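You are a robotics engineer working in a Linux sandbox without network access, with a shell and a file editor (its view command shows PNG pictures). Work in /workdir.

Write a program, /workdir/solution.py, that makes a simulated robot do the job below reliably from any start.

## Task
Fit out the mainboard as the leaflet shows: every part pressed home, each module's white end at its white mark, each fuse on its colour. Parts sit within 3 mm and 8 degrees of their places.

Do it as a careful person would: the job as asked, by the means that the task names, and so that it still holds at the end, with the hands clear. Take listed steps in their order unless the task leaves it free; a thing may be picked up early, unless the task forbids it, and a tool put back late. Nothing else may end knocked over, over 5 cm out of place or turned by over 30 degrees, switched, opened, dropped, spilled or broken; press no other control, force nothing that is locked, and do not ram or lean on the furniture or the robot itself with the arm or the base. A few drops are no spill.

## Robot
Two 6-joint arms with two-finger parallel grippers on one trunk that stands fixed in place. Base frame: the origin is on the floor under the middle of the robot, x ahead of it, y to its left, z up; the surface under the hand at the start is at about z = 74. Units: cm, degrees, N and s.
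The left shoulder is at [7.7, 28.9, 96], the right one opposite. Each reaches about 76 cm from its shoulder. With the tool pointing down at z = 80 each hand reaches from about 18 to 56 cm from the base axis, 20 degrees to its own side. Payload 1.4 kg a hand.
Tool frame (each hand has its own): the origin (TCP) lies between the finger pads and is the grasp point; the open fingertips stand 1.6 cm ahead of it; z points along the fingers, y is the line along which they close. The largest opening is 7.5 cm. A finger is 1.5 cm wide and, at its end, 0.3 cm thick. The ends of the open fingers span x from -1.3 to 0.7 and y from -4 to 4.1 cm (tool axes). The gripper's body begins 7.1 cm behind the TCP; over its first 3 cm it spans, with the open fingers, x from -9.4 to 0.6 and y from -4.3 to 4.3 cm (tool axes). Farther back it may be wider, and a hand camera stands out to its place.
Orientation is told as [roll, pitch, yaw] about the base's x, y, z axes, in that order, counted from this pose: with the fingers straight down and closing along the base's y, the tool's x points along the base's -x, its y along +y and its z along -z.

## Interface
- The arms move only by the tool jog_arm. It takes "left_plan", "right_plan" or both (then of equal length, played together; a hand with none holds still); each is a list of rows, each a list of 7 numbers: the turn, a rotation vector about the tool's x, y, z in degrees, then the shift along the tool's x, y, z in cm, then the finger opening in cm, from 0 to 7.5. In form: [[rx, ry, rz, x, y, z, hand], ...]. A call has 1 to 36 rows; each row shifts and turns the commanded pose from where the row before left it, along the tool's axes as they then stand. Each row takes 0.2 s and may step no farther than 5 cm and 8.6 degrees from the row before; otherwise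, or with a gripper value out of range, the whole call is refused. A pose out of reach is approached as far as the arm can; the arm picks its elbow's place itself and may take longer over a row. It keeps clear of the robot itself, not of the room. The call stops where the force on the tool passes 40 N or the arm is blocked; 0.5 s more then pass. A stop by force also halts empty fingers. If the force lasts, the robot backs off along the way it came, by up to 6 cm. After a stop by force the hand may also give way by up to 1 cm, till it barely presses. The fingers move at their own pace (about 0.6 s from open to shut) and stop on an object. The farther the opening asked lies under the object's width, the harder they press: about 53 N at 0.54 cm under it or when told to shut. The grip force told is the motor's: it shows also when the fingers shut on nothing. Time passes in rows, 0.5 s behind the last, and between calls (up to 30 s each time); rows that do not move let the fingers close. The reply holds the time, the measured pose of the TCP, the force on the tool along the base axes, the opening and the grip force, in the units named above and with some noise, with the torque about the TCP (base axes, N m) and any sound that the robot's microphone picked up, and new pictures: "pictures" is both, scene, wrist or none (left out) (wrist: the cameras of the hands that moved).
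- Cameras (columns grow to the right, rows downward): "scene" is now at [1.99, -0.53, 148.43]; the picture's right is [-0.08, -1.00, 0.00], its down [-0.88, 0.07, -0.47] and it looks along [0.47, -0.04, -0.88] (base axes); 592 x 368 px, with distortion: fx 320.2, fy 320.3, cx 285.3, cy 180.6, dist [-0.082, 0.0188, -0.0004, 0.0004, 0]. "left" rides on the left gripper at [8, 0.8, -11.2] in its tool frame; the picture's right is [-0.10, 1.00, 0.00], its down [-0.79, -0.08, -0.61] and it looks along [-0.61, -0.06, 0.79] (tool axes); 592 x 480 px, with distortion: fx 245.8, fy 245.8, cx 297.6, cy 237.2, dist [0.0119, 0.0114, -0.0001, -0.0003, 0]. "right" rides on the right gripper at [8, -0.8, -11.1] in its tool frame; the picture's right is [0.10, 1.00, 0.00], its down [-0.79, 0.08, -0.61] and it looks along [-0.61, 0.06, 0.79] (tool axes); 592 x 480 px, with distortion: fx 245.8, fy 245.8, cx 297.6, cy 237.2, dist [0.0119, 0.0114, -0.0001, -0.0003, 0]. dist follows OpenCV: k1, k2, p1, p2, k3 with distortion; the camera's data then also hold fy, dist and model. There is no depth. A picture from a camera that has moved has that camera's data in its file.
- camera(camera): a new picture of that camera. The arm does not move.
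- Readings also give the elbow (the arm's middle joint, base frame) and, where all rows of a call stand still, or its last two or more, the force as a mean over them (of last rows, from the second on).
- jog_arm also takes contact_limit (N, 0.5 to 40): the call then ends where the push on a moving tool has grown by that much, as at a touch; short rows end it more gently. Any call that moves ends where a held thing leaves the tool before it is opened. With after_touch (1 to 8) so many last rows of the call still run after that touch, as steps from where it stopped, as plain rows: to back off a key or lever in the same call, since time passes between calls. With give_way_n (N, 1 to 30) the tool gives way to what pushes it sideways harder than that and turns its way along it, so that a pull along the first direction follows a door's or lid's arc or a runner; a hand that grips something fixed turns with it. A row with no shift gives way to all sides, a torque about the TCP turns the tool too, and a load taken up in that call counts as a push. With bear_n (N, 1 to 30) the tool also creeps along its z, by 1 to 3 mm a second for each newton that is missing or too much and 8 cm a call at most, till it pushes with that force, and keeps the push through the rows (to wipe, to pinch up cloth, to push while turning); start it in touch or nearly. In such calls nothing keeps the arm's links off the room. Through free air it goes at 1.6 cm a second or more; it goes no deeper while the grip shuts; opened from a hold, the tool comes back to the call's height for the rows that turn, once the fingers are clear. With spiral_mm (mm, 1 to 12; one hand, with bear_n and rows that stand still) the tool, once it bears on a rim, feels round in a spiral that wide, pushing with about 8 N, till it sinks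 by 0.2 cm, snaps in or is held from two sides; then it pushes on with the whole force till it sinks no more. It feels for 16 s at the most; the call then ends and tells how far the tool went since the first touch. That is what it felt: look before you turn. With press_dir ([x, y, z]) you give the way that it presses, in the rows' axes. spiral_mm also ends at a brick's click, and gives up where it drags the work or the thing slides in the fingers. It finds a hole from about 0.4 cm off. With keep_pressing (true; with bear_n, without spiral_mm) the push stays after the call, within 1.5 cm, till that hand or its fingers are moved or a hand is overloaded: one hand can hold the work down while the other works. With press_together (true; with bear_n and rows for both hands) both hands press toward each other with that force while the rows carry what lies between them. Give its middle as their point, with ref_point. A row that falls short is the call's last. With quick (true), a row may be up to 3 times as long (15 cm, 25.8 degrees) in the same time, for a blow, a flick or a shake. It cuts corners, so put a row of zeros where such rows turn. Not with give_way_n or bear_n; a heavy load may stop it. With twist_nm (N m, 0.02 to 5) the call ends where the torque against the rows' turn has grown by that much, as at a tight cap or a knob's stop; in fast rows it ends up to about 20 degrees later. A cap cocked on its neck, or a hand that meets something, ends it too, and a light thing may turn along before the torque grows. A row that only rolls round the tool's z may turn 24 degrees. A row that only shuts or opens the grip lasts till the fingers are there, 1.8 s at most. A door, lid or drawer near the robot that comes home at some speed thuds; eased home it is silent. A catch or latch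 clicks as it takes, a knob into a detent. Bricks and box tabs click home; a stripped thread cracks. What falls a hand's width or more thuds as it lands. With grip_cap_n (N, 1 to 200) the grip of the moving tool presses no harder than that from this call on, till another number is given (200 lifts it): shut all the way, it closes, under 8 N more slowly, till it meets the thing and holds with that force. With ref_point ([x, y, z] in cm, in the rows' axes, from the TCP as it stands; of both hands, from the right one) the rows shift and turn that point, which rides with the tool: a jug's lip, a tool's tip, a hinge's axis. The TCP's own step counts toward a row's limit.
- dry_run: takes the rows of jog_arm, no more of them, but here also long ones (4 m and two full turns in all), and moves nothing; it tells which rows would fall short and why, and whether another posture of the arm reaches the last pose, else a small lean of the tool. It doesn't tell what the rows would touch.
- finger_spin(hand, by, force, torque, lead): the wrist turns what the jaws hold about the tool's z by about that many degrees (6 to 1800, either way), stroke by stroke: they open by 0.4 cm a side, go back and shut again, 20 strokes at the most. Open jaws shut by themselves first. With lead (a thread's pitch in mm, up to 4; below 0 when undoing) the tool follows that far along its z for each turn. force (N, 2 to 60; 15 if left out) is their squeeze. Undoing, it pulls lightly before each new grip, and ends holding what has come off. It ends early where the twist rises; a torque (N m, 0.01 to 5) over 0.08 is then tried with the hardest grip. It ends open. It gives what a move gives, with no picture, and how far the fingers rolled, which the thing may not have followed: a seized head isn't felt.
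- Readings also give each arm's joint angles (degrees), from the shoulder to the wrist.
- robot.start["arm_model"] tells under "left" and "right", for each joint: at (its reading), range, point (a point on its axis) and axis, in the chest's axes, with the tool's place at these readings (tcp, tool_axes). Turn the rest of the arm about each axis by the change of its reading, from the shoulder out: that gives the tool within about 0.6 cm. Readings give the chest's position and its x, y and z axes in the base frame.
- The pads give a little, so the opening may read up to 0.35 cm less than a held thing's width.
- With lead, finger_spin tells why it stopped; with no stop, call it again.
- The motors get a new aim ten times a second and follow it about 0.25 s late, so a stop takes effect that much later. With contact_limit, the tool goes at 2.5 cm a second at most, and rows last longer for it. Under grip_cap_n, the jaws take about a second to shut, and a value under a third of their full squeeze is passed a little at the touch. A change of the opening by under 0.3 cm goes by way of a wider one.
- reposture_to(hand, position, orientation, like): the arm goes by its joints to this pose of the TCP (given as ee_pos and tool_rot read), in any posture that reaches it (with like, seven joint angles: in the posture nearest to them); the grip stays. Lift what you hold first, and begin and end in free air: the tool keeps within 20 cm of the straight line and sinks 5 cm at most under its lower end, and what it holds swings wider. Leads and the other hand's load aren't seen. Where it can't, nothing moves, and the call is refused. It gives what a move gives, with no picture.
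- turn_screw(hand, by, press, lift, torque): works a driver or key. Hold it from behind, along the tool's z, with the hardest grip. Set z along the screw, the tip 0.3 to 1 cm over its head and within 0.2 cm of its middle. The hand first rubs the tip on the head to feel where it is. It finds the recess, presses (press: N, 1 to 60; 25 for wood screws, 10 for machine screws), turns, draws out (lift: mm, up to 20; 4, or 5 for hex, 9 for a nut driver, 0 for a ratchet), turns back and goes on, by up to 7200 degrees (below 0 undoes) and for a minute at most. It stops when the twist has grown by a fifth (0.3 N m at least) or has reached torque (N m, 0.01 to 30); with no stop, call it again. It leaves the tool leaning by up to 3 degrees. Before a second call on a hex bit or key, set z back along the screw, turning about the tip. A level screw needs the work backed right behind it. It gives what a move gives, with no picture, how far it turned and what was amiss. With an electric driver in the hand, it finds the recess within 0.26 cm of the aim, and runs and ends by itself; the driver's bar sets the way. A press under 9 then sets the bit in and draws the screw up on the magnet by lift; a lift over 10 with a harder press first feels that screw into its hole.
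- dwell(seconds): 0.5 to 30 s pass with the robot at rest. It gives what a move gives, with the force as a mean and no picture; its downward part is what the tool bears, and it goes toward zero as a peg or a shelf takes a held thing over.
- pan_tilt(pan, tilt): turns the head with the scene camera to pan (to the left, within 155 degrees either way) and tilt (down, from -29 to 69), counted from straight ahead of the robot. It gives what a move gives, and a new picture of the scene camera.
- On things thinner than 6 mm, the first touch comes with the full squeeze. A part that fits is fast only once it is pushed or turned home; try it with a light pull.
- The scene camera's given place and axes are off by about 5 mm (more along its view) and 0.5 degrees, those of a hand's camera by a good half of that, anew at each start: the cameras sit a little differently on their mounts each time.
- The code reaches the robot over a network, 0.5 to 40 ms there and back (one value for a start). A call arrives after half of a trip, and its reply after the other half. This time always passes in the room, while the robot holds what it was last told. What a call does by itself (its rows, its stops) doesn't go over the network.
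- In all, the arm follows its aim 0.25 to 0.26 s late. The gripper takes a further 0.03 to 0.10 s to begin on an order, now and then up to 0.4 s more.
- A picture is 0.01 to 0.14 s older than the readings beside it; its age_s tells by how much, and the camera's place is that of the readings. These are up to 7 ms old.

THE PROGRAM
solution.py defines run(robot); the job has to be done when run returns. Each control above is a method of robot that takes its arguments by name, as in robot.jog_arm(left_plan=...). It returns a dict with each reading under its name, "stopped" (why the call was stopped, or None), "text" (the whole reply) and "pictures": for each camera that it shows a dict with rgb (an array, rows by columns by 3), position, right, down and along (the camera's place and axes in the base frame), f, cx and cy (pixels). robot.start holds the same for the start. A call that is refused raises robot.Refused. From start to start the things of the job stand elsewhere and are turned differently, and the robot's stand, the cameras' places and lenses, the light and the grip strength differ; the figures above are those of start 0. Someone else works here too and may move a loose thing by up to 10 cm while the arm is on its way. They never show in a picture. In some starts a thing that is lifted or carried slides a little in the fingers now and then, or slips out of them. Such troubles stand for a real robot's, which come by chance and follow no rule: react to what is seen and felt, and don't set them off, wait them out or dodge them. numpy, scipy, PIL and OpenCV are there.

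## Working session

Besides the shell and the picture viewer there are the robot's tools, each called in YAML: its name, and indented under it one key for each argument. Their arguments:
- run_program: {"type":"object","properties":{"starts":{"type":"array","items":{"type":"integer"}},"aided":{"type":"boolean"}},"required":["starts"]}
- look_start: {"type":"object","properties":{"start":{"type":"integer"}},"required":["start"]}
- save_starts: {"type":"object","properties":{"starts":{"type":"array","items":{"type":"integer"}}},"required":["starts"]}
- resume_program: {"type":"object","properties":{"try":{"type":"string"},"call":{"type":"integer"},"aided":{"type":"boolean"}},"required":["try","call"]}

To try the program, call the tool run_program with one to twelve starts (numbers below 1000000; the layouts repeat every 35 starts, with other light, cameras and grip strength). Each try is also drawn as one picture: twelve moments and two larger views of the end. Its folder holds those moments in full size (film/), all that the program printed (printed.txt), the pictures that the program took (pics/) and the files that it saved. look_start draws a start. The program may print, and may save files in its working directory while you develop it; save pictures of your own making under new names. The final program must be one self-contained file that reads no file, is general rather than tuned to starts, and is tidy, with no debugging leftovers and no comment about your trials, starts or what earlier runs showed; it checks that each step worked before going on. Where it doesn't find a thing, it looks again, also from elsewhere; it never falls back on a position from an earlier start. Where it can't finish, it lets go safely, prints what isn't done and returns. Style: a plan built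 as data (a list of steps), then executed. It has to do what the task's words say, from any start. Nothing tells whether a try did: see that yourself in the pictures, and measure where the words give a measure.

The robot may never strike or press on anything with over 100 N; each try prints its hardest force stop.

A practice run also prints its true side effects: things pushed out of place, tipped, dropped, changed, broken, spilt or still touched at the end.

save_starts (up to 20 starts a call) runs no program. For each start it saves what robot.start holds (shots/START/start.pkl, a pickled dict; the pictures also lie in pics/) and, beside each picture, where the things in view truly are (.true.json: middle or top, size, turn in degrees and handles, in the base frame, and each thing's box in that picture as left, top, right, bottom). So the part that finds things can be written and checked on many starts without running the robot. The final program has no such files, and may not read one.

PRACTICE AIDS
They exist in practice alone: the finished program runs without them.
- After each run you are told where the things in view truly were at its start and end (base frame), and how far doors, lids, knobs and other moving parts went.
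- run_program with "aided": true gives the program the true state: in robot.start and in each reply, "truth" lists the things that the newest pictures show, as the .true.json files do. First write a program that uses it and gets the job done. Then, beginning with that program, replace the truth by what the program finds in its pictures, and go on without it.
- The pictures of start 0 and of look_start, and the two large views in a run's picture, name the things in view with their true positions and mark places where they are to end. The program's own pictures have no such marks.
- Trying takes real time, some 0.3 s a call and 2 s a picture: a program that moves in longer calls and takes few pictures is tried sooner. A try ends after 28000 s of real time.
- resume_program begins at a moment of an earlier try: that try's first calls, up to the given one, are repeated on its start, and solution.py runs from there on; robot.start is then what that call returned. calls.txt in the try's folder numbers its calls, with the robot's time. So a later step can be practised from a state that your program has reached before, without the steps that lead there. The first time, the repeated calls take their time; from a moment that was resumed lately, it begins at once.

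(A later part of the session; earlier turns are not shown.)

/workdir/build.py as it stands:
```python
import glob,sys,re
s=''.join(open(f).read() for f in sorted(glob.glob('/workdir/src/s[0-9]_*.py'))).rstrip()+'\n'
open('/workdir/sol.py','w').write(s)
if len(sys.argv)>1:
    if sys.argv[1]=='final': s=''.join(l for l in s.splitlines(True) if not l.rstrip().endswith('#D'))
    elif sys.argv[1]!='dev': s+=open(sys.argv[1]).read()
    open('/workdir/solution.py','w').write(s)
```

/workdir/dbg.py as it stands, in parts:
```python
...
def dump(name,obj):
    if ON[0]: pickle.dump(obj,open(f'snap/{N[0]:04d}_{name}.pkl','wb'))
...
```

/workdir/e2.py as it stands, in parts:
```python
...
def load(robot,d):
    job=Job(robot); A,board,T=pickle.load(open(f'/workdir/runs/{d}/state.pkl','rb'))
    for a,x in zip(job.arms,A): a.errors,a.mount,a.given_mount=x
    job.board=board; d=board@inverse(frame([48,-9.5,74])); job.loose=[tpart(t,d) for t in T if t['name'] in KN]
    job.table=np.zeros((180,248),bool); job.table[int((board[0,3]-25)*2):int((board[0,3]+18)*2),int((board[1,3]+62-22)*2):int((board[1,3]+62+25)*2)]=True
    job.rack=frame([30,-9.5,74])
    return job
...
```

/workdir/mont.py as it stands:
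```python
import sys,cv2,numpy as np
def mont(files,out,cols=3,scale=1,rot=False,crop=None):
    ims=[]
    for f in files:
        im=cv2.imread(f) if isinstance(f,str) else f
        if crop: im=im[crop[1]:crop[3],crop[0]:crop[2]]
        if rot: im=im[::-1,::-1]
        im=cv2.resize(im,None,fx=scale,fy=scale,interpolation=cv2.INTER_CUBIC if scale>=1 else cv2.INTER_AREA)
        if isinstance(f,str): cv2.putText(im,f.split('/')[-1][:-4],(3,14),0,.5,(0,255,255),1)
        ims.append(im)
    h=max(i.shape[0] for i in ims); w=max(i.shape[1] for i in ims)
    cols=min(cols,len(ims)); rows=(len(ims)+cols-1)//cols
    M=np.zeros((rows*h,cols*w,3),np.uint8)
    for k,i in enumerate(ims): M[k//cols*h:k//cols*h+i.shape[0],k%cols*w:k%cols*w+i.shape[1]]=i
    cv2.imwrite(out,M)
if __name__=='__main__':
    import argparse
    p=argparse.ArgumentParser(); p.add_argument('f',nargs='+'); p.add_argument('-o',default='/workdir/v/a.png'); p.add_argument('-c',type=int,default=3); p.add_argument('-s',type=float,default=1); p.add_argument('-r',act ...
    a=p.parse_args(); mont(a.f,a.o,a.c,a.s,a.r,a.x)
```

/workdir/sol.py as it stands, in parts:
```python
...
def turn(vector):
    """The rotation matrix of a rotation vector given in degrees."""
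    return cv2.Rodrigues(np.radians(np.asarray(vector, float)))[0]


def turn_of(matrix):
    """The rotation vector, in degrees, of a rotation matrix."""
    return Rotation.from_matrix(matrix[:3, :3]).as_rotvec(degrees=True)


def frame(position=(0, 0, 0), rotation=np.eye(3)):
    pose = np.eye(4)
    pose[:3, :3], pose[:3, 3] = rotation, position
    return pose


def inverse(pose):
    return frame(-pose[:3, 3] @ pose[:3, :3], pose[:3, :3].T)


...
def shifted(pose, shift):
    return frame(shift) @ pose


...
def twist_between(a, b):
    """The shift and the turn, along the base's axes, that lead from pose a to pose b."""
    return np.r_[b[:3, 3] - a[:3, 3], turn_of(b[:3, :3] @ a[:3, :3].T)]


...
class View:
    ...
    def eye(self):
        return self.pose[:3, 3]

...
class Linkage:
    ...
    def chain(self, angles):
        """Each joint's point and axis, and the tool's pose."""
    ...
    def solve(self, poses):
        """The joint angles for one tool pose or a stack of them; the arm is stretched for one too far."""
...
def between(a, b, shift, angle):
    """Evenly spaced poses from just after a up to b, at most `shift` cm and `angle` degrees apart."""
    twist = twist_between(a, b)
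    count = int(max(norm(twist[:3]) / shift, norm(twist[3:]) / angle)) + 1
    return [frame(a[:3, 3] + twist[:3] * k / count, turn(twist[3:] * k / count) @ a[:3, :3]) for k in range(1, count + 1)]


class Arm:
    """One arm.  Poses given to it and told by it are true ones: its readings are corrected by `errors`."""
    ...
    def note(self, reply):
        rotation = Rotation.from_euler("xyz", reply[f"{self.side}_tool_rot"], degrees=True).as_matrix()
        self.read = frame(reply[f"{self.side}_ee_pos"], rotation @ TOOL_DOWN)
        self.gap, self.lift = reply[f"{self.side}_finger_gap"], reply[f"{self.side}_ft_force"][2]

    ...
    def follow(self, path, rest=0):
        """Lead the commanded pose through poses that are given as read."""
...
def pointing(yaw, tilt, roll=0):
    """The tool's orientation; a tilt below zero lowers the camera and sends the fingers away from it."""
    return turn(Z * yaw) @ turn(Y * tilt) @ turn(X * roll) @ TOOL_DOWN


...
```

```bash
cd /workdir; python3 -c "import matplotlib; print(matplotlib.__version__)"; cat > y1.py <<'EOF'
from tools import *
import sys
log,q0=pickle.load(open(sys.argv[1]+'/log.pkl','rb'))
st=pickle.load(open('shots/0/start.pkl','rb'))
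class R: start=st
L=Arm(R,'right').linkage
for tag,qc,qm,F,M,t,stp,aim,read in log:
    pts,ax,tool=L.chain(qm)
    tau=np.cross(ax,tool[:3,3]-pts)@F/100+ax@M
    print(f'{tag:8s} {t:5.1f}','cmd',qc-q0,'lag',qc-qm,'tau/K',-np.degrees(tau/Arm.STIFFNESS),(read-aim)[:3,3])
EOF
python3 y1.py runs/017_start0
```

```text
init       3.5 cmd [ 0.01 -0.    0.   -0.   -0.    0.01] lag [-0.05 -0.04  0.87 -0.62 -0.02 -0.02] tau/K [0.04 0.14 0.16 0.46 0.02 0.01] [0.16 0.13 0.35]
stair1     4.2 cmd [0.13 0.12 0.12 0.36 0.36 0.37] lag [ 0.06 -0.09  1.12 -0.71  0.26  0.27] tau/K [-0.2   0.28  0.42  1.73  0.37 -0.13] [0.24 0.14 0.41]
stair1     5.0 cmd [0.25 0.24 0.24 0.72 0.72 0.73] lag [ 0.08  0.03  0.93 -0.37  0.23  0.2 ] tau/K [0.03 0.27 0.26 0.73 0.09 0.16] [0.31 0.16 0.43]
stair1     5.7 cmd [0.37 0.36 0.36 1.08 1.08 1.09] lag [ 0.14  0.1   0.28 -0.1   0.21  0.2 ] tau/K [ 0.23  0.07  0.19  0.96 -0.39  0.2 ] [0.14 0.   0.2 ]
stair1     6.5 cmd [0.49 0.48 0.48 1.44 1.44 1.45] lag [ 0.1  -0.02  0.16 -0.33  0.14  0.07] tau/K [ 0.12  0.39  0.4   1.01 -0.14  0.22] [-0.03 -0.06  0.05]
stair1     7.2 cmd [0.61 0.6  0.6  1.8  1.8  1.81] lag [ 0.16  0.03 -0.29  0.3   0.27  0.04] tau/K [-0.    0.01 -0.24 -1.53  0.32  0.18] [-0.   -0.06 -0.1 ]
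stair1     8.0 cmd [0.73 0.72 0.72 2.16 2.16 2.17] lag [ 0.15  0.28 -0.3   0.45  0.3  -0.06] tau/K [-0.05  0.32  0.71  3.4   0.07 -0.13] [0.09 0.02 0.08]
stair1     8.7 cmd [0.85 0.84 0.84 2.52 2.52 2.53] lag [ 0.06  0.27 -0.13  0.22  0.34  0.21] tau/K [ 0.08 -0.01 -0.47 -2.96 -0.3   0.47] [0.05 0.07 0.15]
stair1     9.4 cmd [0.97 0.96 0.96 2.88 2.88 2.89] lag [ 0.11  0.22  0.17 -0.01  0.36  0.13] tau/K [ 0.16  0.19  0.21  0.6  -0.24  0.12] [0.11 0.08 0.23]
stair1    10.2 cmd [1.09 1.08 1.08 3.24 3.24 3.25] lag [ 0.12  0.07  0.27 -0.23  0.32 -0.02] tau/K [ 0.35  0.11  0.05 -0.09 -0.74  0.19] [0.06 0.04 0.16]
stair1    10.9 cmd [1.21 1.2  1.2  3.6  3.6  3.61] lag [ 0.06 -0.09  0.31 -0.43  0.21 -0.15] tau/K [ 0.49 -0.73 -1.14 -4.51 -0.93  0.62] [-0.03  0.01  0.06]
stair1    11.7 cmd [1.33 1.32 1.32 3.96 3.96 3.97] lag [ 0.17 -0.04  0.01  0.1   0.43  0.25] tau/K [ 0.12  0.52  0.61  1.84  0.13 -0.22] [ 0.03 -0.   -0.03]
stair1    12.4 cmd [1.45 1.44 1.44 4.32 4.32 4.33] lag [ 0.12  0.01  0.17  0.05  0.22 -0.03] tau/K [ 0.15 -0.29 -0.74 -3.8  -0.27  0.6 ] [0.12 0.04 0.07]
stair1    13.1 cmd [1.57 1.56 1.56 4.68 4.68 4.69] lag [ 0.12  0.07  0.13 -0.24  0.31  0.31] tau/K [ 0.22 -0.31 -0.54 -2.18 -0.39  0.63] [-0.01 -0.03  0.1 ]
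stair1    13.9 cmd [1.69 1.68 1.68 5.04 5.04 5.05] lag [0.24 0.19 0.03 0.2  0.55 0.24] tau/K [0.01 0.3  0.37 1.22 0.13 0.04] [0.13 0.04 0.13]
stair1    14.6 cmd [1.81 1.8  1.8  5.4  5.4  5.41] lag [ 0.04  0.39 -0.19  0.5   0.17  0.  ] tau/K [ 0.29  0.38  0.6   2.42 -0.77 -0.01] [0.15 0.12 0.18]
stair1    15.4 cmd [1.93 1.92 1.92 5.76 5.76 5.77] lag [-0.01  0.2  -0.09  0.32  0.21  0.08] tau/K [ 0.01 -0.    0.14  0.96 -0.21  0.31] [0.08 0.12 0.09]
stair-1   16.1 cmd [1.81 1.8  1.8  5.4  5.4  5.41] lag [-0.07  0.15  0.16 -0.32 -0.12 -0.2 ] tau/K [-0.07 -0.17 -0.53 -2.59 -0.04  0.34] [-0.02  0.03  0.18]
stair-1   16.9 cmd [1.69 1.68 1.68 5.04 5.04 5.05] lag [-0.19 -0.12  0.38 -0.47 -0.32 -0.21] tau/K [  0.64  -0.94  -2.21 -10.97  -1.41   1.33] [-0.03  0.05  0.08]
stair-1   17.6 cmd [1.57 1.56 1.56 4.68 4.68 4.69] lag [-0.09 -0.2   0.47 -0.79 -0.47 -0.4 ] tau/K [ 0.19 -0.79 -1.7  -8.08 -0.49  0.78] [-0.06 -0.09  0.06]
stair-1   18.3 cmd [1.45 1.44 1.44 4.32 4.32 4.33] lag [-0.1  -0.23  0.24 -0.57 -0.26 -0.26] tau/K [-0.15 -0.87 -1.84 -8.49  0.38  0.19] [-0.14 -0.06 -0.06]
stair-1   19.1 cmd [1.33 1.32 1.32 3.96 3.96 3.97] lag [-0.23 -0.37  0.15 -0.2  -0.28 -0.14] tau/K [-0.04 -0.43 -0.76 -3.36  0.11 -0.  ] [-0.12  0.05 -0.2 ]
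stair-1   19.8 cmd [1.21 1.2  1.2  3.6  3.6  3.61] lag [-0.07 -0.26 -0.38  0.21 -0.28 -0.33] tau/K [ 0.07 -0.46 -0.38 -0.66 -0.23 -0.12] [-0.14 -0.09 -0.34]
stair-1   20.6 cmd [1.09 1.08 1.08 3.24 3.24 3.25] lag [-0.01 -0.19 -0.11 -0.02 -0.37 -0.13] tau/K [ 0.17 -0.13  0.13  1.32 -0.54 -0.07] [-0.05 -0.13 -0.18]
stair-1   21.3 cmd [0.97 0.96 0.96 2.88 2.88 2.89] lag [-0.04 -0.17 -0.08 -0.07 -0.4  -0.03] tau/K [ 0.09 -0.35 -0.14  0.43 -0.16 -0.02] [-0.06 -0.13 -0.15]
stair-1   22.0 cmd [0.85 0.84 0.84 2.52 2.52 2.53] lag [-0.08 -0.23  0.11 -0.23 -0.44 -0.04] tau/K [ 0.16 -0.26 -0.51 -2.27 -0.45  0.19] [-0.04 -0.1  -0.11]
stair-1   22.8 cmd [0.73 0.72 0.72 2.16 2.16 2.17] lag [-0.17 -0.3   0.42 -0.41 -0.32 -0.08] tau/K [-0.21 -0.6  -0.97 -4.01  0.5  -0.21] [-0.02  0.04 -0.04]
stair-1   23.5 cmd [0.61 0.6  0.6  1.8  1.8  1.81] lag [-0.11 -0.25  0.02  0.06 -0.43 -0.46] tau/K [ 0.02  0.39  0.91  4.37 -0.27 -0.38] [ 0.01 -0.01 -0.17]
stair-1   24.6 cmd [0.49 0.48 0.48 1.44 1.44 1.45] lag [-0.05 -0.03 -0.25 -0.13 -0.24 -0.11] tau/K [-0.22 -1.15 -2.07 -8.99  0.67  0.63] [-0.16 -0.11 -0.13]
stair-1   25.3 cmd [0.37 0.36 0.36 1.08 1.08 1.09] lag [-0.08 -0.13 -0.02 -0.25 -0.36 -0.41] tau/K [-0.42  0.23  1.05  5.91  0.84 -1.02] [-0.11 -0.08 -0.11]
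stair-1   26.0 cmd [0.25 0.24 0.24 0.72 0.72 0.73] lag [-0.   -0.19 -0.17 -0.27 -0.3  -0.13] tau/K [-0.04  0.03  0.21  1.24  0.   -0.21] [-0.18 -0.19 -0.22]
stair-1   26.8 cmd [0.13 0.12 0.12 0.36 0.36 0.37] lag [-0.06 -0.35  0.15 -0.54 -0.4  -0.17] tau/K [-0.17 -0.52 -1.4  -7.12  0.23  0.61] [-0.16 -0.16 -0.21]
stair-1   27.5 cmd [ 0.01 -0.    0.   -0.   -0.    0.01] lag [-0.06 -0.37  0.28 -0.21 -0.34 -0.19] tau/K [ 0.33 -0.04  0.15  1.12 -0.97 -0.12] [ 0.01 -0.04 -0.16]
stair1    28.3 cmd [0.13 0.12 0.12 0.36 0.36 0.37] lag [-0.07 -0.26  0.11  0.08 -0.02  0.1 ] tau/K [ 0.35  0.15  0.38  1.81 -0.97  0.02] [ 0.01  0.05 -0.15]
stair1    29.1 cmd [0.25 0.24 0.24 0.72 0.72 0.73] lag [ 0.25  0.14 -0.28  0.36  0.19  0.12] tau/K [-0.1   0.59  1.34  6.43 -0.1  -0.49] [ 0.09 -0.12 -0.01]
stair1    29.9 cmd [0.37 0.36 0.36 1.08 1.08 1.09] lag [ 0.15  0.13  0.05 -0.09  0.29  0.08] tau/K [-0.06 -0.15 -0.43 -2.17  0.23  0.38] [ 0.03 -0.03  0.12]
stair1    30.6 cmd [0.49 0.48 0.48 1.44 1.44 1.45] lag [ 0.19  0.05  0.63 -0.47  0.41  0.2 ] tau/K [ 0.17 -0.34 -0.95 -4.82 -0.33  0.5 ] [0.15 0.04 0.3 ]
stair1    31.3 cmd [0.61 0.6  0.6  1.8  1.8  1.81] lag [ 0.05  0.13  0.35 -0.09  0.07  0.06] tau/K [-0.16 -0.25 -0.82 -4.47  0.36  0.52] [0.17 0.07 0.25]
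stair1    32.2 cmd [0.73 0.72 0.72 2.16 2.16 2.17] lag [ 0.02  0.22  0.41 -0.2  -0.07 -0.1 ] tau/K [ 0.22 -0.51 -1.51 -7.79 -0.44  0.99] [0.19 0.08 0.34]
stair1    32.9 cmd [0.85 0.84 0.84 2.52 2.52 2.53] lag [ 0.1  -0.03  0.56 -0.37  0.04 -0.08] tau/K [ 0.15 -0.63 -1.64 -8.14  0.13  0.97] [0.17 0.02 0.22]
stair1    33.6 cmd [0.97 0.96 0.96 2.88 2.88 2.89] lag [ 0.    0.1   0.37 -0.28  0.03  0.18] tau/K [ 0.19  0.57  1.59  8.17 -0.38 -0.26] [0.09 0.05 0.23]
stair1    34.5 cmd [1.09 1.08 1.08 3.24 3.24 3.25] lag [0.08 0.16 0.03 0.08 0.15 0.14] tau/K [ 0.25 -0.2  -0.93 -5.23 -0.41  0.93] [0.08 0.02 0.12]
stair1    35.3 cmd [1.21 1.2  1.2  3.6  3.6  3.61] lag [ 0.17  0.06  0.31 -0.25  0.31  0.18] tau/K [  0.35  -0.8   -2.12 -10.62  -0.85   1.2 ] [ 0.09 -0.    0.17]
stair1    36.1 cmd [1.33 1.32 1.32 3.96 3.96 3.97] lag [ 0.05  0.07  0.08  0.06  0.15 -0.07] tau/K [ 0.09  0.59  1.84  9.61  0.16 -1.13] [0.07 0.06 0.08]
stair1    36.8 cmd [1.45 1.44 1.44 4.32 4.32 4.33] lag [ 0.06  0.11 -0.09  0.23  0.38  0.22] tau/K [-0.13  0.1   0.09  0.16  0.37  0.06] [0.03 0.08 0.03]
stair1    37.6 cmd [1.57 1.56 1.56 4.68 4.68 4.69] lag [-0.07  0.27 -0.32  0.54  0.12 -0.04] tau/K [-0.29 -0.04  0.1   0.71  0.91 -0.09] [0.06 0.14 0.05]
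stair1    38.3 cmd [1.69 1.68 1.68 5.04 5.04 5.05] lag [ 0.05  0.4  -0.24  0.08  0.14  0.01] tau/K [ 0.06 -0.39 -0.47 -1.54 -0.05  0.2 ] [-0.01  0.    0.18]
stair1    39.0 cmd [1.81 1.8  1.8  5.4  5.4  5.41] lag [ 0.07  0.39 -0.23 -0.13  0.19  0.26] tau/K [ 0.12 -0.07 -0.53 -3.21 -0.23  0.54] [-0.09 -0.06  0.19]
stair1    39.9 cmd [1.93 1.92 1.92 5.76 5.76 5.77] lag [ 0.18  0.48 -0.48  0.3   0.33  0.27] tau/K [ 0.17 -0.41 -1.03 -4.99  0.06  0.52] [-0.01 -0.07  0.14]
rest      41.0 cmd [1.93 1.92 1.92 5.76 5.76 5.77] lag [ 0.19  0.45 -0.4   0.26  0.33  0.28] tau/K [ 0.19 -0.21 -0.24 -0.76 -0.43  0.21] [ 0.01 -0.07  0.15]
rest      42.2 cmd [1.93 1.92 1.92 5.76 5.76 5.77] lag [ 0.19  0.45 -0.4   0.26  0.33  0.28] tau/K [ 0.22 -0.17 -0.24 -0.92 -0.61  0.36] [ 0.01 -0.07  0.15]
rest      43.3 cmd [1.93 1.92 1.92 5.76 5.76 5.77] lag [ 0.19  0.45 -0.4   0.26  0.33  0.28] tau/K [-0.31 -0.18 -0.22 -0.73  1.08  0.01] [ 0.01 -0.07  0.15]
rand      44.1 cmd [ 0.08 -0.08  0.39  0.11 -0.58  0.4 ] lag [-0.06 -0.12  0.04 -0.44 -0.41 -0.05] tau/K [-0.21  0.08  1.32  8.08  0.64 -0.66] [-0.13 -0.15 -0.08]
rest      45.1 cmd [ 0.08 -0.08  0.39  0.11 -0.58  0.4 ] lag [ 0.04 -0.1  -0.05 -0.23 -0.37 -0.03] tau/K [-0.01  0.16  0.39  1.86  0.18 -0.29] [-0.06 -0.19 -0.1 ]
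rand      45.8 cmd [ 0.79  0.57 -0.42 -1.37 -0.67  0.05] lag [ 0.41  0.5  -0.49 -0.28 -0.18  0.09] tau/K [ 0.05 -0.14 -0.39 -2.14 -0.2  -0.01] [-0.06 -0.48  0.14]
rand      46.6 cmd [-1.39 -0.13 -0.75 -0.79 -0.59 -0.33] lag [-0.2  -0.18  0.88 -0.43 -0.14 -0.09] tau/K [-0.15 -0.61 -1.37 -6.73  0.5   0.36] [0.17 0.23 0.26]
rand      47.3 cmd [ 0.26  0.62 -0.08  1.47 -0.72  0.39] lag [ 0.35 -0.02  0.99 -0.33 -0.12  0.12] tau/K [ 0.41  0.56  1.25  6.07 -0.98 -0.3 ] [ 0.5  -0.09  0.41]
rest      48.2 cmd [ 0.26  0.62 -0.08  1.47 -0.72  0.39] lag [ 0.37  0.    0.87 -0.24 -0.12  0.14] tau/K [ 0.08  0.09  0.08  0.26 -0.41  0.26] [ 0.49 -0.11  0.38]
rand      49.0 cmd [ 0.55  0.06 -0.44 -1.   -0.49  0.25] lag [ 0.14 -0.41  0.07 -0.17  0.08  0.06] tau/K [-0.04  0.13  0.82  4.66 -0.02 -0.54] [-0.06 -0.14 -0.29]
rand      49.7 cmd [-0.6  -0.13 -0.09  0.58  0.23  0.39] lag [-0.3  -0.37  0.14  0.01  0.2  -0.07] tau/K [-0.06  0.54  1.51  7.87  0.22 -0.59] [-0.14  0.27 -0.22]
rand      50.5 cmd [-0.38 -0.08  0.47  1.61 -1.36  1.64] lag [-0.17 -0.31  0.43 -0.32 -0.16  0.14] tau/K [ 0.26  0.27 -0.05 -1.45 -0.83  0.37] [-0.01  0.08 -0.05]
rest      51.4 cmd [-0.38 -0.08  0.47  1.61 -1.36  1.64] lag [-0.18 -0.27  0.43 -0.33 -0.3   0.13] tau/K [-0.18 -0.1  -0.1  -0.24  0.03  0.09] [ 0.01  0.06 -0.02]
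rand      52.1 cmd [ 0.82  0.47  0.16 -0.34  1.57  2.12] lag [ 0.07  0.13  0.61 -0.62  0.27 -0.16] tau/K [-0.06  0.36  0.65  2.6   0.2   0.24] [0.08 0.08 0.35]
rand      52.9 cmd [ 1.09  0.79  0.22 -1.31 -0.01  0.72] lag [ 0.11  0.43  0.39 -0.53 -0.19 -0.24] tau/K [-0.08  0.48  1.06  4.9  -0.03 -0.89] [ 0.14 -0.07  0.49]
rand      53.6 cmd [-0.76  0.24  0.26  0.75 -1.28 -0.71] lag [-0.32 -0.02 -0.12  0.42 -0.31 -0.39] tau/K [ 0.01  0.19  0.66  3.81 -0.16 -0.5 ] [ 0.02  0.22 -0.06]
rest      54.6 cmd [-0.76  0.24  0.26  0.75 -1.28 -0.71] lag [-0.3  -0.06 -0.14  0.47 -0.33 -0.47] tau/K [-0.12  0.24  0.4   1.82  0.12 -0.14] [ 0.03  0.21 -0.1 ]
rand      55.3 cmd [-0.25 -0.7   1.04 -0.54  0.35 -0.27] lag [-0.11 -0.47  0.17 -0.48  0.09 -0.01] tau/K [-0.06  0.36  0.9   4.33  0.23 -0.5 ] [-0.24 -0.   -0.3 ]
rand      56.1 cmd [ 0.96  0.79  0.38 -2.38  0.06  0.75] lag [-0.26  0.42  0.11 -0.45 -0.13 -0.35] tau/K [ 0.3   0.77  1.74  8.27 -1.09 -0.27] [-0.12  0.16  0.36]
rand      56.8 cmd [ 0.61 -0.37  1.09 -1.43 -0.72  1.02] lag [-0.27 -0.34 -0.26  0.17 -0.24 -0.28] tau/K [-0.15  0.28  0.96  5.22  0.19 -0.37] [-0.2   0.07 -0.38]
rest      57.7 cmd [ 0.61 -0.37  1.09 -1.43 -0.72  1.02] lag [-0.28 -0.38 -0.26  0.17 -0.31 -0.2 ] tau/K [-0.22  0.11  0.63  3.71  0.45 -0.35] [-0.2   0.05 -0.41]
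rand      58.5 cmd [ 0.04  1.2   0.11 -0.69 -0.41 -1.17] lag [-0.19  0.64 -0.34  0.02 -0.14 -0.46] tau/K [-0.09 -0.96 -2.04 -9.46  0.25  0.57] [-0.09  0.11  0.34]
rand      59.2 cmd [-0.76  0.38  0.35  1.4  -0.82  1.83] lag [-0.27 -0.22  0.04  0.12 -0.2  -0.09] tau/K [-0.12 -0.2   0.26  2.47 -0.03 -0.14] [-0.05  0.15 -0.15]
rand      60.0 cmd [-0.16  0.94 -0.26 -0.8   0.27  1.12] lag [ 0.02  0.35 -0.1  -0.36  0.25 -0.06] tau/K [-0.04  0.44  0.86  3.94  0.44 -0.2 ] [-0.15 -0.01  0.21]
rest      60.9 cmd [-0.16  0.94 -0.26 -0.8   0.27  1.12] lag [ 0.05  0.34 -0.15 -0.31  0.24 -0.12] tau/K [-0.38  0.18  0.05 -0.36  0.93 -0.22] [-0.14 -0.04  0.18]
rand      61.6 cmd [ 0.1  -0.35 -0.8  -1.52  0.54  1.08] lag [ 0.19 -0.47 -0.29 -0.14  0.2   0.05] tau/K [ 0.43 -0.83 -1.82 -8.61 -0.95  1.05] [-0.23 -0.23 -0.51]
rand      62.4 cmd [-0.09 -0.65  0.52 -1.38 -0.77  0.68] lag [ 0.01 -0.1  -0.18  0.1  -0.46 -0.21] tau/K [-0.2   0.55  1.59  7.93  0.69 -0.85] [ 0.   -0.14 -0.16]
rand      63.1 cmd [-1.34  0.23 -0.35  0.12 -0.08  0.23] lag [-0.04  0.34  0.14  0.    0.16 -0.29] tau/K [ -0.2   -0.97  -2.31 -11.39   0.42   0.55] [0.09 0.16 0.32]
rest      64.1 cmd [-1.34  0.23 -0.35  0.12 -0.08  0.23] lag [-0.07  0.29  0.32 -0.09  0.02 -0.32] tau/K [ 0.2   0.27 -0.01 -0.99 -0.36  0.17] [0.14 0.17 0.36]
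rand      64.8 cmd [ 0.42 -0.46  0.85  0.78  0.91  1.27] lag [ 0.31 -0.32  0.65 -0.18  0.32 -0.04] tau/K [ 0.2   0.6   1.42  6.88 -0.4  -0.46] [ 0.26 -0.02  0.05]
rand      65.5 cmd [ 0.48  0.51  0.05 -1.54 -0.15 -0.82] lag [ 0.19  0.1   0.34 -0.36 -0.07 -0.1 ] tau/K [ 0.24  0.26  1.23  6.84 -0.76 -0.78] [ 0.13 -0.12  0.22]
rand      66.4 cmd [-0.85  0.15 -0.34 -1.11 -1.13  0.3 ] lag [-0.19 -0.32  0.07 -0.03 -0.52  0.09] tau/K [-0.05 -0.84 -1.82 -8.69  0.03  0.64] [-0.04 -0.03 -0.22]
rest      67.3 cmd [-0.85  0.15 -0.34 -1.11 -1.13  0.3 ] lag [-0.2  -0.35  0.36 -0.16 -0.48  0.1 ] tau/K [-0.1  -0.2  -0.36 -1.54  0.02  0.13] [ 0.04  0.03 -0.11]
rand      68.1 cmd [ 0.22  0.79 -0.01  1.12  1.51  1.25] lag [ 0.21  0.15 -0.3   0.48  0.33  0.36] tau/K [ 0.14  0.6   1.11  4.91 -0.39 -0.28] [ 0.1  -0.05 -0.01]
rand      68.8 cmd [-1.41  0.74  0.2   0.46  0.4   0.42] lag [-0.16 -0.03 -0.09  0.01 -0.26 -0.1 ] tau/K [-0.03 -0.44 -0.96 -4.61 -0.02  0.15] [-0.07  0.03 -0.06]
rand      69.7 cmd [ 0.2  -0.22 -1.14 -0.12 -0.87  1.17] lag [ 0.35 -0.72  0.72 -0.37 -0.13  0.11] tau/K [-0.04  0.47  1.85 10.26 -0.33 -0.59] [ 0.23 -0.25 -0.24]
rest      70.6 cmd [ 0.2  -0.22 -1.14 -0.12 -0.87  1.17] lag [ 0.14 -0.8   0.75 -0.37 -0.23  0.09] tau/K [-0.05  0.11  0.38  2.07 -0.   -0.08] [ 0.16 -0.12 -0.29]
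away      71.5 cmd [-1.49  1.5   1.5  -2.7   2.7   2.71] lag [-0.02  0.15  0.9  -0.88  0.28  0.24] tau/K [-0.08  0.37  0.08 -0.94  0.19  0.31] [0.1  0.15 0.48]
ramp1     72.3 cmd [ 0.01 -0.    0.   -0.   -0.    0.01] lag [ 0.35 -1.03  0.36  0.13 -0.16 -0.02] tau/K [-0.16  0.26  0.82  4.46  0.12 -0.37] [ 0.18 -0.27 -0.62]
away      73.2 cmd [ 1.51  1.5   1.5  -2.7  -2.7   2.71] lag [ 0.22  0.18  0.83 -0.65 -0.44  0.37] tau/K [ 0.19  0.81  1.26  5.05 -0.51 -0.4 ] [ 0.36 -0.17  0.48]
ramp1     74.0 cmd [ 0.01 -0.    0.   -0.   -0.    0.01] lag [-0.05 -1.09  0.69 -0.49  0.05  0.04] tau/K [ 0.04 -1.22 -0.8  -0.46  0.38 -0.24] [-0.08  0.01 -0.53]
away      74.9 cmd [-1.49 -1.5  -1.5  -2.7  -2.7  -2.69] lag [-0.16 -0.28 -0.14 -0.39 -0.49 -0.21] tau/K [-0.   -0.45 -0.39 -1.   -0.03 -0.16] [-0.25 -0.13 -0.33]
ramp1     75.7 cmd [ 0.01 -0.    0.   -0.   -0.    0.01] lag [ 0.46  0.25  0.74 -0.21  0.17  0.16] tau/K [-0.38  0.38  1.33  7.13  0.74 -1.01] [ 0.47 -0.12  0.52]
away      76.6 cmd [-1.49 -1.5  -1.5   2.7   2.7   2.71] lag [ 0.04 -0.69  0.15 -0.32  0.36  0.05] tau/K [-0.24 -0.47 -0.63 -2.3   0.59  0.4 ] [-0.2  -0.02 -0.47]
ramp1     77.3 cmd [ 0.01 -0.    0.   -0.   -0.    0.01] lag [-0.09  0.62  0.01 -0.19 -0.67 -0.61] tau/K [ 0.21 -0.26 -0.77 -4.24 -0.66  0.25] [ 0.1  -0.04  0.47]
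away      78.3 cmd [-1.49 -1.5   1.5  -2.7   2.7   2.71] lag [-0.13 -0.69  0.63 -0.92  0.04 -0.07] tau/K [-0.   -0.02  0.15  1.03  0.15  0.2 ] [-0.22  0.03 -0.28]
ramp2     79.2 cmd [ 0.01 -0.    0.   -0.   -0.    0.01] lag [ 0.1   0.48  0.2  -0.26 -0.49 -0.43] tau/K [ 0.59  0.36  0.72  3.25 -1.7   0.03] [ 0.19 -0.12  0.45]
away      80.2 cmd [ 1.51  1.5  -1.5   2.7   2.7  -2.69] lag [ 0.23  0.41 -0.17  0.13  0.39 -0.26] tau/K [-0.01  0.05  0.14  0.71  0.28 -0.3 ] [ 0.08 -0.01  0.23]
ramp2     81.1 cmd [ 0.01 -0.    0.   -0.   -0.    0.01] lag [-0.05 -0.56  0.14 -0.28 -0.24  0.15] tau/K [ 0.04  0.18  0.83  4.65 -0.39 -0.21] [-0.13 -0.12 -0.37]
away      82.0 cmd [ 1.51  1.5   1.5  -2.7  -2.7  -2.69] lag [ 0.25  0.44  0.03 -0.3  -0.22 -0.16] tau/K [ 0.18  0.24  0.4   1.61 -0.69  0.04] [ 0.13 -0.21  0.34]
ramp2     83.1 cmd [ 0.01 -0.    0.   -0.   -0.    0.01] lag [-0.26 -0.35 -1.06  0.77  0.09  0.25] tau/K [ 0.22  0.02  1.02  6.37 -0.32  0.06] [-0.41  0.02 -0.72]
away      84.0 cmd [-1.49  1.5  -1.5   2.7  -2.7   2.71] lag [-0.11  0.75 -0.56  0.39 -0.19  0.19] tau/K [-0.03  0.2   0.84  4.75  0.34 -0.62] [0.   0.02 0.32]
ramp2     85.0 cmd [ 0.01 -0.    0.   -0.   -0.    0.01] lag [ 0.24 -0.64  0.31 -0.85  0.15 -0.2 ] tau/K [ 0.28 -0.5  -1.35 -6.72 -0.51  0.69] [-0.22 -0.27 -0.37]
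away      85.9 cmd [1.51 1.5  1.5  2.7  2.7  2.71] lag [ 0.21  0.37  0.82 -0.25  0.19  0.07] tau/K [-0.08  0.68  1.42  6.54  0.49 -0.22] [0.44 0.13 0.61]
ramp4     87.2 cmd [ 0.01 -0.    0.   -0.   -0.    0.01] lag [-0.01 -0.53  0.09 -0.3  -0.32 -0.19] tau/K [-0.   -0.26 -0.49 -2.38 -0.18  0.01] [-0.13 -0.16 -0.37]
away      88.2 cmd [ 1.51  1.5   1.5  -2.7   2.7  -2.69] lag [ 0.14  0.2   0.68 -0.98  0.25 -0.42] tau/K [ 0.44 -0.41 -1.4  -7.61 -1.17  1.04] [0.03 0.01 0.43]
ramp4     89.5 cmd [ 0.01 -0.    0.   -0.   -0.    0.01] lag [-0.19 -0.38  0.2  -0.42 -0.48 -0.07] tau/K [-0.44 -1.03 -2.01 -9.06  0.85  0.55] [-0.14 -0.06 -0.21]
away      90.5 cmd [-1.49  1.5  -1.5   2.7   2.7  -2.69] lag [-0.07  0.67 -0.11 -0.11  0.05 -0.17] tau/K [ 0.28 -0.35 -1.04 -5.41 -0.41  0.46] [-0.    0.09  0.45]
ramp4     91.8 cmd [ 0.01 -0.    0.   -0.   -0.    0.01] lag [ 0.1  -0.19 -0.37  0.02 -0.37  0.41] tau/K [ 0.13 -0.31 -0.99 -5.17 -0.38  0.86] [-0.12 -0.31 -0.31]
away      92.8 cmd [ 1.51 -1.5   1.5   2.7   2.7   2.71] lag [ 0.21 -0.13 -0.63  0.64  0.08  0.19] tau/K [ 0.27 -0.57 -1.32 -6.21 -0.59  1.12] [-0.02 -0.19 -0.36]
ramp4     94.1 cmd [ 0.01 -0.    0.   -0.   -0.    0.01] lag [-0.06  0.19  0.31 -0.78 -0.1  -0.09] tau/K [-0.05  0.3   0.53  2.09  0.04 -0.7 ] [-0.12 -0.04  0.26]
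away      95.0 cmd [ 1.51  1.5   1.5  -2.7   2.7   2.71] lag [ 0.11  0.29  0.37 -0.33  0.36  0.1 ] tau/K [-0.04  0.85  1.56  6.76  0.14 -0.42] [0.11 0.07 0.37]
ramp8     97.2 cmd [ 0.01 -0.    0.   -0.   -0.    0.01] lag [-0.14 -0.5  -0.08  0.24 -0.43 -0.17] tau/K [-0.07 -0.72 -1.1  -4.42  0.09  0.1 ] [-0.04 -0.03 -0.41]
away      98.1 cmd [ 1.51  1.5  -1.5  -2.7   2.7   2.71] lag [ 0.23  0.56 -0.21 -0.22  0.14 -0.01] tau/K [ 0.15  0.37  1.07  5.29 -0.28 -0.01] [ 0.   -0.17  0.33]
ramp8    100.2 cmd [ 0.01 -0.    0.   -0.   -0.    0.01] lag [-0.22 -0.38  0.03  0.18 -0.32 -0.23] tau/K [-0.09 -0.19  0.95  7.03 -0.13 -0.71] [-0.03  0.09 -0.27]
away     101.2 cmd [-1.49  1.5  -1.5  -2.7   2.7   2.71] lag [-0.13  0.06  0.38 -0.47  0.06  0.09] tau/K [-0.26  0.18 -0.14 -1.64  0.71  0.44] [-0.04  0.12  0.2 ]
ramp8    103.3 cmd [ 0.01 -0.    0.   -0.   -0.    0.01] lag [ 0.03 -0.39  0.06 -0.09 -0.34 -0.41] tau/K [ 0.15 -0.28 -0.22 -0.3  -0.24 -0.37] [-0.02 -0.12 -0.27]
away     104.3 cmd [ 1.51  1.5   1.5   2.7   2.7  -2.69] lag [-0.01  0.37  0.31 -0.06  0.2  -0.28] tau/K [-0.16 -0.   -0.08 -0.46  0.85 -0.32] [0.17 0.2  0.39]
ramp8    106.4 cmd [ 0.01 -0.    0.   -0.   -0.    0.01] lag [-0.1  -0.45 -0.56 -0.19 -0.53  0.15] tau/K [-0.15 -0.07  0.02  0.33  0.11 -0.1 ] [-0.39 -0.32 -0.59]
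away     107.4 cmd [ 1.51 -1.5  -1.5   2.7   2.7  -2.69] lag [ 0.33 -0.63 -0.2   0.46  0.41 -0.1 ] tau/K [ 0.12 -0.35 -0.38 -1.05  0.09 -0.07] [ 0.04 -0.13 -0.56]
dither8  109.5 cmd [ 0.01 -0.    0.   -0.   -0.    0.01] lag [ 0.06 -0.26 -0.09 -0.08  0.04  0.1 ] tau/K [-0.07 -0.31 -0.47 -1.88  0.42 -0.04] [-0.11 -0.11 -0.24]
away     110.5 cmd [1.51 1.5  1.5  2.7  2.7  2.71] lag [ 0.2   0.71 -0.5   0.8   0.08  0.26] tau/K [-0.04  0.36  0.53  2.   -0.   -0.07] [ 0.26 -0.02  0.31]
dither16 114.2 cmd [ 0.01 -0.    0.   -0.   -0.    0.01] lag [ 0.18  0.2   0.02 -0.41  0.09 -0.04] tau/K [ 0.   -0.38 -1.26 -6.71 -0.11  0.41] [-0.05 -0.16  0.15]
away     115.1 cmd [-1.49 -1.5   1.5  -2.7   2.7   2.71] lag [-0.09 -0.61  0.58 -0.67  0.12  0.02] tau/K [-0.21 -0.3   0.92  7.16  0.52 -1.16] [-0.13  0.06 -0.23]
dither8  117.3 cmd [ 0.01 -0.    0.   -0.   -0.    0.01] lag [-0.13  0.36 -0.31 -0.08 -0.28 -0.23] tau/K [ 0.17 -0.08 -0.1  -0.47 -0.64  0.29] [-0.13 -0.03  0.13]
away     118.2 cmd [-1.49 -1.5   1.5  -2.7   2.7  -2.69] lag [-0.31 -0.43  0.26 -0.79  0.05 -0.39] tau/K [-0.03  0.04  1.16  7.24  0.5  -0.94] [-0.36  0.14 -0.24]
dither16 122.0 cmd [ 0.01 -0.    0.   -0.   -0.    0.01] lag [-0.02 -0.14 -0.04 -0.01  0.06 -0.14] tau/K [ 0.08  0.23  0.09 -0.23 -0.12  0.  ] [-0.07  0.01 -0.13]
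away     122.9 cmd [ 1.51  1.5  -1.5  -2.7  -2.7  -2.69] lag [ 0.12  0.41 -0.15 -0.39 -0.66 -0.36] tau/K [-0.11 -0.48 -1.05 -5.15  0.1   0.2 ] [ 0.01 -0.3   0.23]
dither8  125.2 cmd [ 0.01 -0.    0.   -0.   -0.    0.01] lag [ 0.02  0.11  0.58 -0.57  0.02 -0.06] tau/K [-0.21  0.41  1.62  8.83  0.48 -1.2 ] [0.09 0.04 0.33]
away     126.1 cmd [ 1.51  1.5  -1.5  -2.7   2.7   2.71] lag [ 0.23  0.32 -0.06 -0.47  0.34  0.21] tau/K [ 0.03 -0.34 -0.96 -5.04  0.08  0.83] [-0.1  -0.17  0.19]
dither16 129.8 cmd [ 0.01 -0.    0.   -0.   -0.    0.01] lag [ 0.02  0.08  0.09 -0.35 -0.13 -0.  ] tau/K [-0.   -0.01  0.07  0.44 -0.01 -0.18] [-0.05 -0.09  0.09]Traceback (most recent call last):
  File "<string>", line 1, in <module>
    import matplotlib; print(matplotlib.__version__)
    ^^^^^^^^^^^^^^^^^
ModuleNotFoundError: No module named 'matplotlib'
```

```bash
cd /workdir; cat > x0.py <<'EOF'

import pickle
class Ex:
    def __init__(s,robot):
        s.robot=robot; s.arm=Arm(robot,'right'); s.L=s.arm.linkage; s.log=[]
    def go(s,tag,path,rest=0,**k):
        arm,L=s.arm,s.L
        steps=[inverse(a)@b for a,b in zip([arm.aim,*path],path)]+[np.eye(4)]*rest
        rows=[[*map(float,turn_of(t)),*map(float,t[:3,3]),3.0] for t in steps]
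        r=s.robot.jog_arm(right_plan=rows,pictures='none',**k); arm.note(r); arm.aim=[arm.aim,*path][-1]
        s.log.append((tag,L.solve(arm.aim),L.solve(arm.read),np.array(r['right_ft_force']),np.array(r['right_moment']),r['time'],r['stopped'],arm.aim,arm.read)); return r
EOF
cat x0.py > x1.py; cat >> x1.py <<'EOF'
def run(robot):
    e=Ex(robot); arm=e.arm
    start=frame((46,-8,84),pointing(0,-15))
    arm.follow(between(arm.aim,start,3,6),2)
    for i in range(4): e.go('zero',[],1)
    for d in (0.0005,0.01,0.04):
        for i in range(8): e.go(f't{d}',[shifted(arm.aim,-Z*d)])
    for i in range(6): e.go('r8',[shifted(arm.aim,-Z*0.005*k) for k in range(1,9)])
    for i in range(8): e.go('rot',[arm.aim@frame(rotation=turn(Z*0.3))])
    for i in range(8): e.go('cl',[shifted(arm.aim,-Z*0.04)],contact_limit=35)
    for i in range(8): e.go('gw',[shifted(arm.aim,-Z*0.04)],give_way_n=30)
    for i in range(8): e.go('r+3',[shifted(arm.aim,-Z*0.04)],3)
    pickle.dump((e.log,e.L.solve(start)),open('log.pkl','wb'))
EOF
python3 build.py x1.py; cat > y1.py <<'EOF'
from tools import *
import sys
log,q0=pickle.load(open(sys.argv[1]+'/log.pkl','rb'))
for tag,qc,qm,F,M,t,stp,aim,read in log:
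    print(f'{tag:8s} {t:5.1f}',twist_between(aim,read),F,stp or '')
EOF
```

```text
(no output)
```

run_program:
  starts: [0]
  aided: true

```text
start 0: the program ran to its end; ended at 65 s after 67 calls; force stops 0; side effects: none; picture: runs/018_start0/film.png
truly, at the start (base frame, cm): processor module middle [52.2, 13.4, 74.7], turned -124.0 degrees; screen module middle [61.5, -5.0, 74.7], turned -133.0 degrees; driver module middle [30.0, 5.6, 75.1], turned -116.0 degrees; driver module middle [32.9, -0.3, 75.1], turned 141.0 degrees; driver module middle [54.1, 5.0, 75.1], turned 29.0 degrees; driver module middle [40.1, 15.0, 75.1], turned 148.0 degrees; driver module middle [59.5, 5.5, 75.1], turned -15.0 degrees; blue relay middle [48.8, -29.7, 75.1], turned 111.0 degrees; blue relay middle [42.5, -31.6, 75.1], turned -102.0 degrees; red fuse middle [24.9, 2.3, 74.2], turned 3.0 degrees; blue fuse middle [35.6, -13.5, 74.2], turned -106.0 degrees; yellow fuse middle [27.3, -1.5, 74.2], turned -25.0 degrees; terminal plug middle [30.4, 9.5, 75.0], turned -19.0 degrees; terminal plug middle [27.1, -28.2, 75.0], turned -34.0 degrees; terminal plug middle [34.9, -18.4, 75.0], turned 13.0 degrees; terminal plug middle [60.0, -16.2, 75.0], turned 12.0 degrees
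truly, at the end (base frame, cm): processor module middle [52.2, 13.4, 74.7], turned -124.0 degrees; screen module middle [61.5, -5.0, 74.7], turned -133.0 degrees; driver module middle [30.0, 5.6, 75.1], turned -116.0 degrees; driver module middle [32.9, -0.3, 75.1], turned 141.0 degrees; driver module middle [54.1, 5.0, 75.1], turned 29.0 degrees; driver module middle [40.1, 15.0, 75.1], turned 148.0 degrees; driver module middle [59.5, 5.5, 75.1], turned -15.0 degrees; blue relay middle [48.8, -29.7, 75.1], turned 111.0 degrees; blue relay middle [42.5, -31.6, 75.1], turned -102.0 degrees; red fuse middle [24.9, 2.3, 74.2], turned 3.0 degrees; blue fuse middle [35.6, -13.5, 74.2], turned -106.0 degrees; yellow fuse middle [27.3, -1.5, 74.2], turned -25.0 degrees; terminal plug middle [30.4, 9.5, 75.0], turned -19.0 degrees; terminal plug middle [27.1, -28.2, 75.0], turned -34.0 degrees; terminal plug middle [34.9, -18.4, 75.0], turned 13.0 degrees; terminal plug middle [60.0, -16.2, 75.0], turned 12.0 degrees
```

```bash
cd /workdir; python3 y1.py runs/018_start0
```

```text
zero       3.5 [ 0.17  0.15  0.38  0.1  -0.1  -0.07] [0.7 0.3 0.4] 
zero       4.2 [ 0.17  0.15  0.38  0.1  -0.1  -0.07] [-0.4 -0.3  0.7] 
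zero       5.0 [ 0.17  0.15  0.38  0.1  -0.1  -0.07] [0.  0.  0.2] 
zero       5.7 [ 0.17  0.15  0.38  0.1  -0.1  -0.07] [-0.2 -0.8 -0.2] 
t0.0005    6.5 [ 0.17  0.15  0.38  0.1  -0.1  -0.07] [-0.3  0.   0.2] 
t0.0005    7.2 [ 0.17  0.15  0.38  0.1  -0.1  -0.07] [ 0.4 -0.1  0.2] 
t0.0005    8.0 [ 0.17  0.15  0.38  0.1  -0.1  -0.07] [ 0.3 -0.3 -0.7] 
t0.0005    8.7 [ 0.17  0.15  0.37  0.1  -0.1  -0.07] [ 0.   0.3 -0.4] 
t0.0005    9.4 [ 0.16  0.15  0.37  0.1  -0.1  -0.07] [ 0.4 -1.1  0.5] 
t0.0005   10.2 [ 0.16  0.15  0.37  0.1  -0.1  -0.07] [ 0.2  0.3 -0.4] 
t0.0005   10.9 [ 0.16  0.15  0.37  0.1  -0.1  -0.07] [0.3 0.2 0.3] 
t0.0005   11.7 [ 0.16  0.15  0.37  0.1  -0.1  -0.07] [-0.5  0.5 -0.5] 
t0.01     12.4 [ 0.19  0.13  0.36  0.1  -0.2  -0.17] [ 1.4 -0.3  0.1] 
t0.01     13.1 [ 0.1   0.13  0.23 -0.   -0.1  -0.1 ] [0.7 0.5 1.4] 
t0.01     13.9 [ 0.09  0.18  0.24  0.1  -0.2  -0.07] [ 5.6  2.9 -0.4] 
t0.01     14.6 [ 0.04  0.11  0.12 -0.   -0.1  -0.1 ] [ 1.5 -0.1  0.8] 
t0.01     15.4 [ 0.05  0.09  0.12  0.    0.   -0.1 ] [1.1 0.9 0.6] 
t0.01     16.1 [ 0.04  0.09  0.13  0.    0.   -0.1 ] [ 0.3 -0.1  1.2] 
t0.01     16.9 [ 0.04  0.08  0.14  0.    0.   -0.1 ] [1.  0.5 0. ] 
t0.01     17.6 [ 0.1  -0.08  0.16  0.    0.   -0.2 ] [0.5 0.5 0.6] 
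t0.04     18.3 [ 0.06  0.01  0.09 -0.   -0.1  -0.2 ] [ 0.6 -1.1  0.9] 
t0.04     19.1 [ 0.06  0.01  0.13 -0.   -0.1  -0.2 ] [1.4 1.1 0.2] 
t0.04     19.8 [ 0.06  0.    0.17 -0.   -0.1  -0.2 ] [0.1 0.8 0.5] 
t0.04     20.6 [ 0.08 -0.1   0.1   0.    0.   -0.2 ] [-5.6 -2.4  0. ] 
t0.04     21.3 [ 0.06 -0.03  0.16 -0.   -0.1  -0.2 ] [0.9 0.5 0.8] 
t0.04     22.0 [ 0.06 -0.03  0.19 -0.   -0.1  -0.2 ] [1.1 0.4 0.4] 
t0.04     22.8 [ 0.06 -0.02  0.19 -0.   -0.1  -0.2 ] [ 1.2 -0.3  0.4] 
t0.04     23.5 [ 0.    0.1   0.22  0.   -0.1  -0.  ] [-2.  -1.5  1.9] 
r8        25.7 [ 0.03  0.01  0.27 -0.   -0.1  -0.1 ] [0.3 0.9 1.5] 
r8        27.8 [ 0.03  0.01  0.3  -0.   -0.1  -0.1 ] [0.5 0.8 0. ] 
r8        29.9 [ 0.02  0.01  0.34 -0.   -0.1  -0.1 ] [-0.3  0.3  1.5] 
r8        32.1 [ 0.02  0.01  0.37 -0.   -0.1  -0.1 ] [0.6 0.5 1. ] 
r8        34.2 [ 0.02  0.    0.41 -0.   -0.1  -0.1 ] [ 0.4 -0.2  0.2] 
r8        36.4 [ 0.01  0.    0.44 -0.   -0.1  -0.1 ] [0.5 0.9 0.7] 
rot       37.1 [ 0.01  0.    0.44 -0.08 -0.1   0.19] [0.2 0.5 0.8] 
rot       37.9 [ 0.01  0.03  0.44 -0.06 -0.1   0.11] [0.4 1.  0.7] 
rot       38.6 [ 0.02  0.03  0.44 -0.04 -0.1   0.12] [-1.6 -0.7 -0.5] 
rot       39.3 [ 0.03  0.03  0.44 -0.12 -0.1   0.11] [-0.7 -0.7  0.4] 
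rot       40.1 [ 0.04  0.04  0.44 -0.1  -0.1   0.13] [-2.1 -0.8 -0.2] 
rot       40.8 [ 0.07  0.12  0.42 -0.09 -0.21  0.24] [-0.1  0.8  1.1] 
rot       41.6 [ 0.1   0.11  0.42 -0.07 -0.21  0.26] [ 0.7 -0.5  0.7] 
rot       42.3 [ 0.04  0.06  0.34 -0.14 -0.11  0.35] [ 1.3  0.2 -0.2] 
cl        43.0 [ 0.04  0.06  0.37 -0.14 -0.11  0.45] [1.2 0.3 1.1] 
cl        43.8 [-0.04  0.04  0.26 -0.23 -0.    0.42] [1.6 0.7 0.1] 
cl        44.5 [-0.1   0.03  0.27 -0.23  0.1   0.32] [1.9 0.5 0.5] 
cl        45.3 [-0.05  0.05  0.28 -0.14 -0.01  0.35] [ 1.6  0.9 -0.6] 
cl        46.0 [-0.12 -0.01  0.18 -0.23  0.1   0.32] [-0.2 -0.3  0.2] 
cl        46.8 [-0.12 -0.01  0.23 -0.23  0.1   0.32] [ 0.   0.4 -0.1] 
cl        47.5 [-0.12 -0.02  0.26 -0.23  0.1   0.32] [-0.3 -0.2 -0.6] 
cl        48.2 [-0.12 -0.02  0.3  -0.23  0.1   0.32] [-1.3 -0.1 -0.4] 
gw        49.0 [-0.11  0.07  0.37 -0.14 -0.01  0.45] [5.  1.5 0.2] 
gw        49.7 [-0.09  0.01  0.39 -0.14 -0.01  0.35] [0.7 0.6 0.8] 
gw        50.5 [-0.06  0.05  0.41 -0.14 -0.11  0.35] [0.2 0.  0.1] 
gw        51.2 [-0.06  0.05  0.46 -0.14 -0.11  0.35] [-0.2 -0.4  0.6] 
gw        51.9 [-0.06  0.05  0.5  -0.14 -0.11  0.35] [0.1 0.  0.9] 
gw        52.7 [ 0.01  0.07  0.51 -0.05 -0.21  0.37] [-0.3  0.  -0.1] 
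gw        53.4 [ 0.01  0.06  0.55 -0.05 -0.21  0.37] [-0.7 -0.7 -0.1] 
gw        54.2 [-0.05  0.1   0.5  -0.05 -0.21  0.37] [-3.4 -2.3  0.7] 
r+3       55.5 [ 0.03  0.05  0.54 -0.05 -0.31  0.27] [-0.5  0.5  0.2] 
r+3       56.8 [ 0.03  0.05  0.57 -0.05 -0.31  0.27] [-0.9 -0.7 -0.2] 
r+3       58.2 [ 0.02  0.04  0.61 -0.05 -0.31  0.27] [-0.5  0.2  0.7] 
r+3       59.5 [ 0.02  0.04  0.64 -0.05 -0.31  0.27] [-0.5 -0.6  0.7] 
r+3       60.9 [ 0.07  0.1   0.63  0.04 -0.42  0.3 ] [ 1.  -0.4  1.3] 
r+3       62.2 [ 0.03  0.12  0.54 -0.05 -0.31  0.27] [-1.2 -1.6  0.1] 
r+3       63.5 [ 0.08  0.09  0.57 -0.05 -0.31  0.17] [ 0.1 -0.5  1.1] 
r+3       64.9 [ 0.07  0.08  0.61 -0.05 -0.31  0.17] [-0.1 -0.3  0.5] 
```

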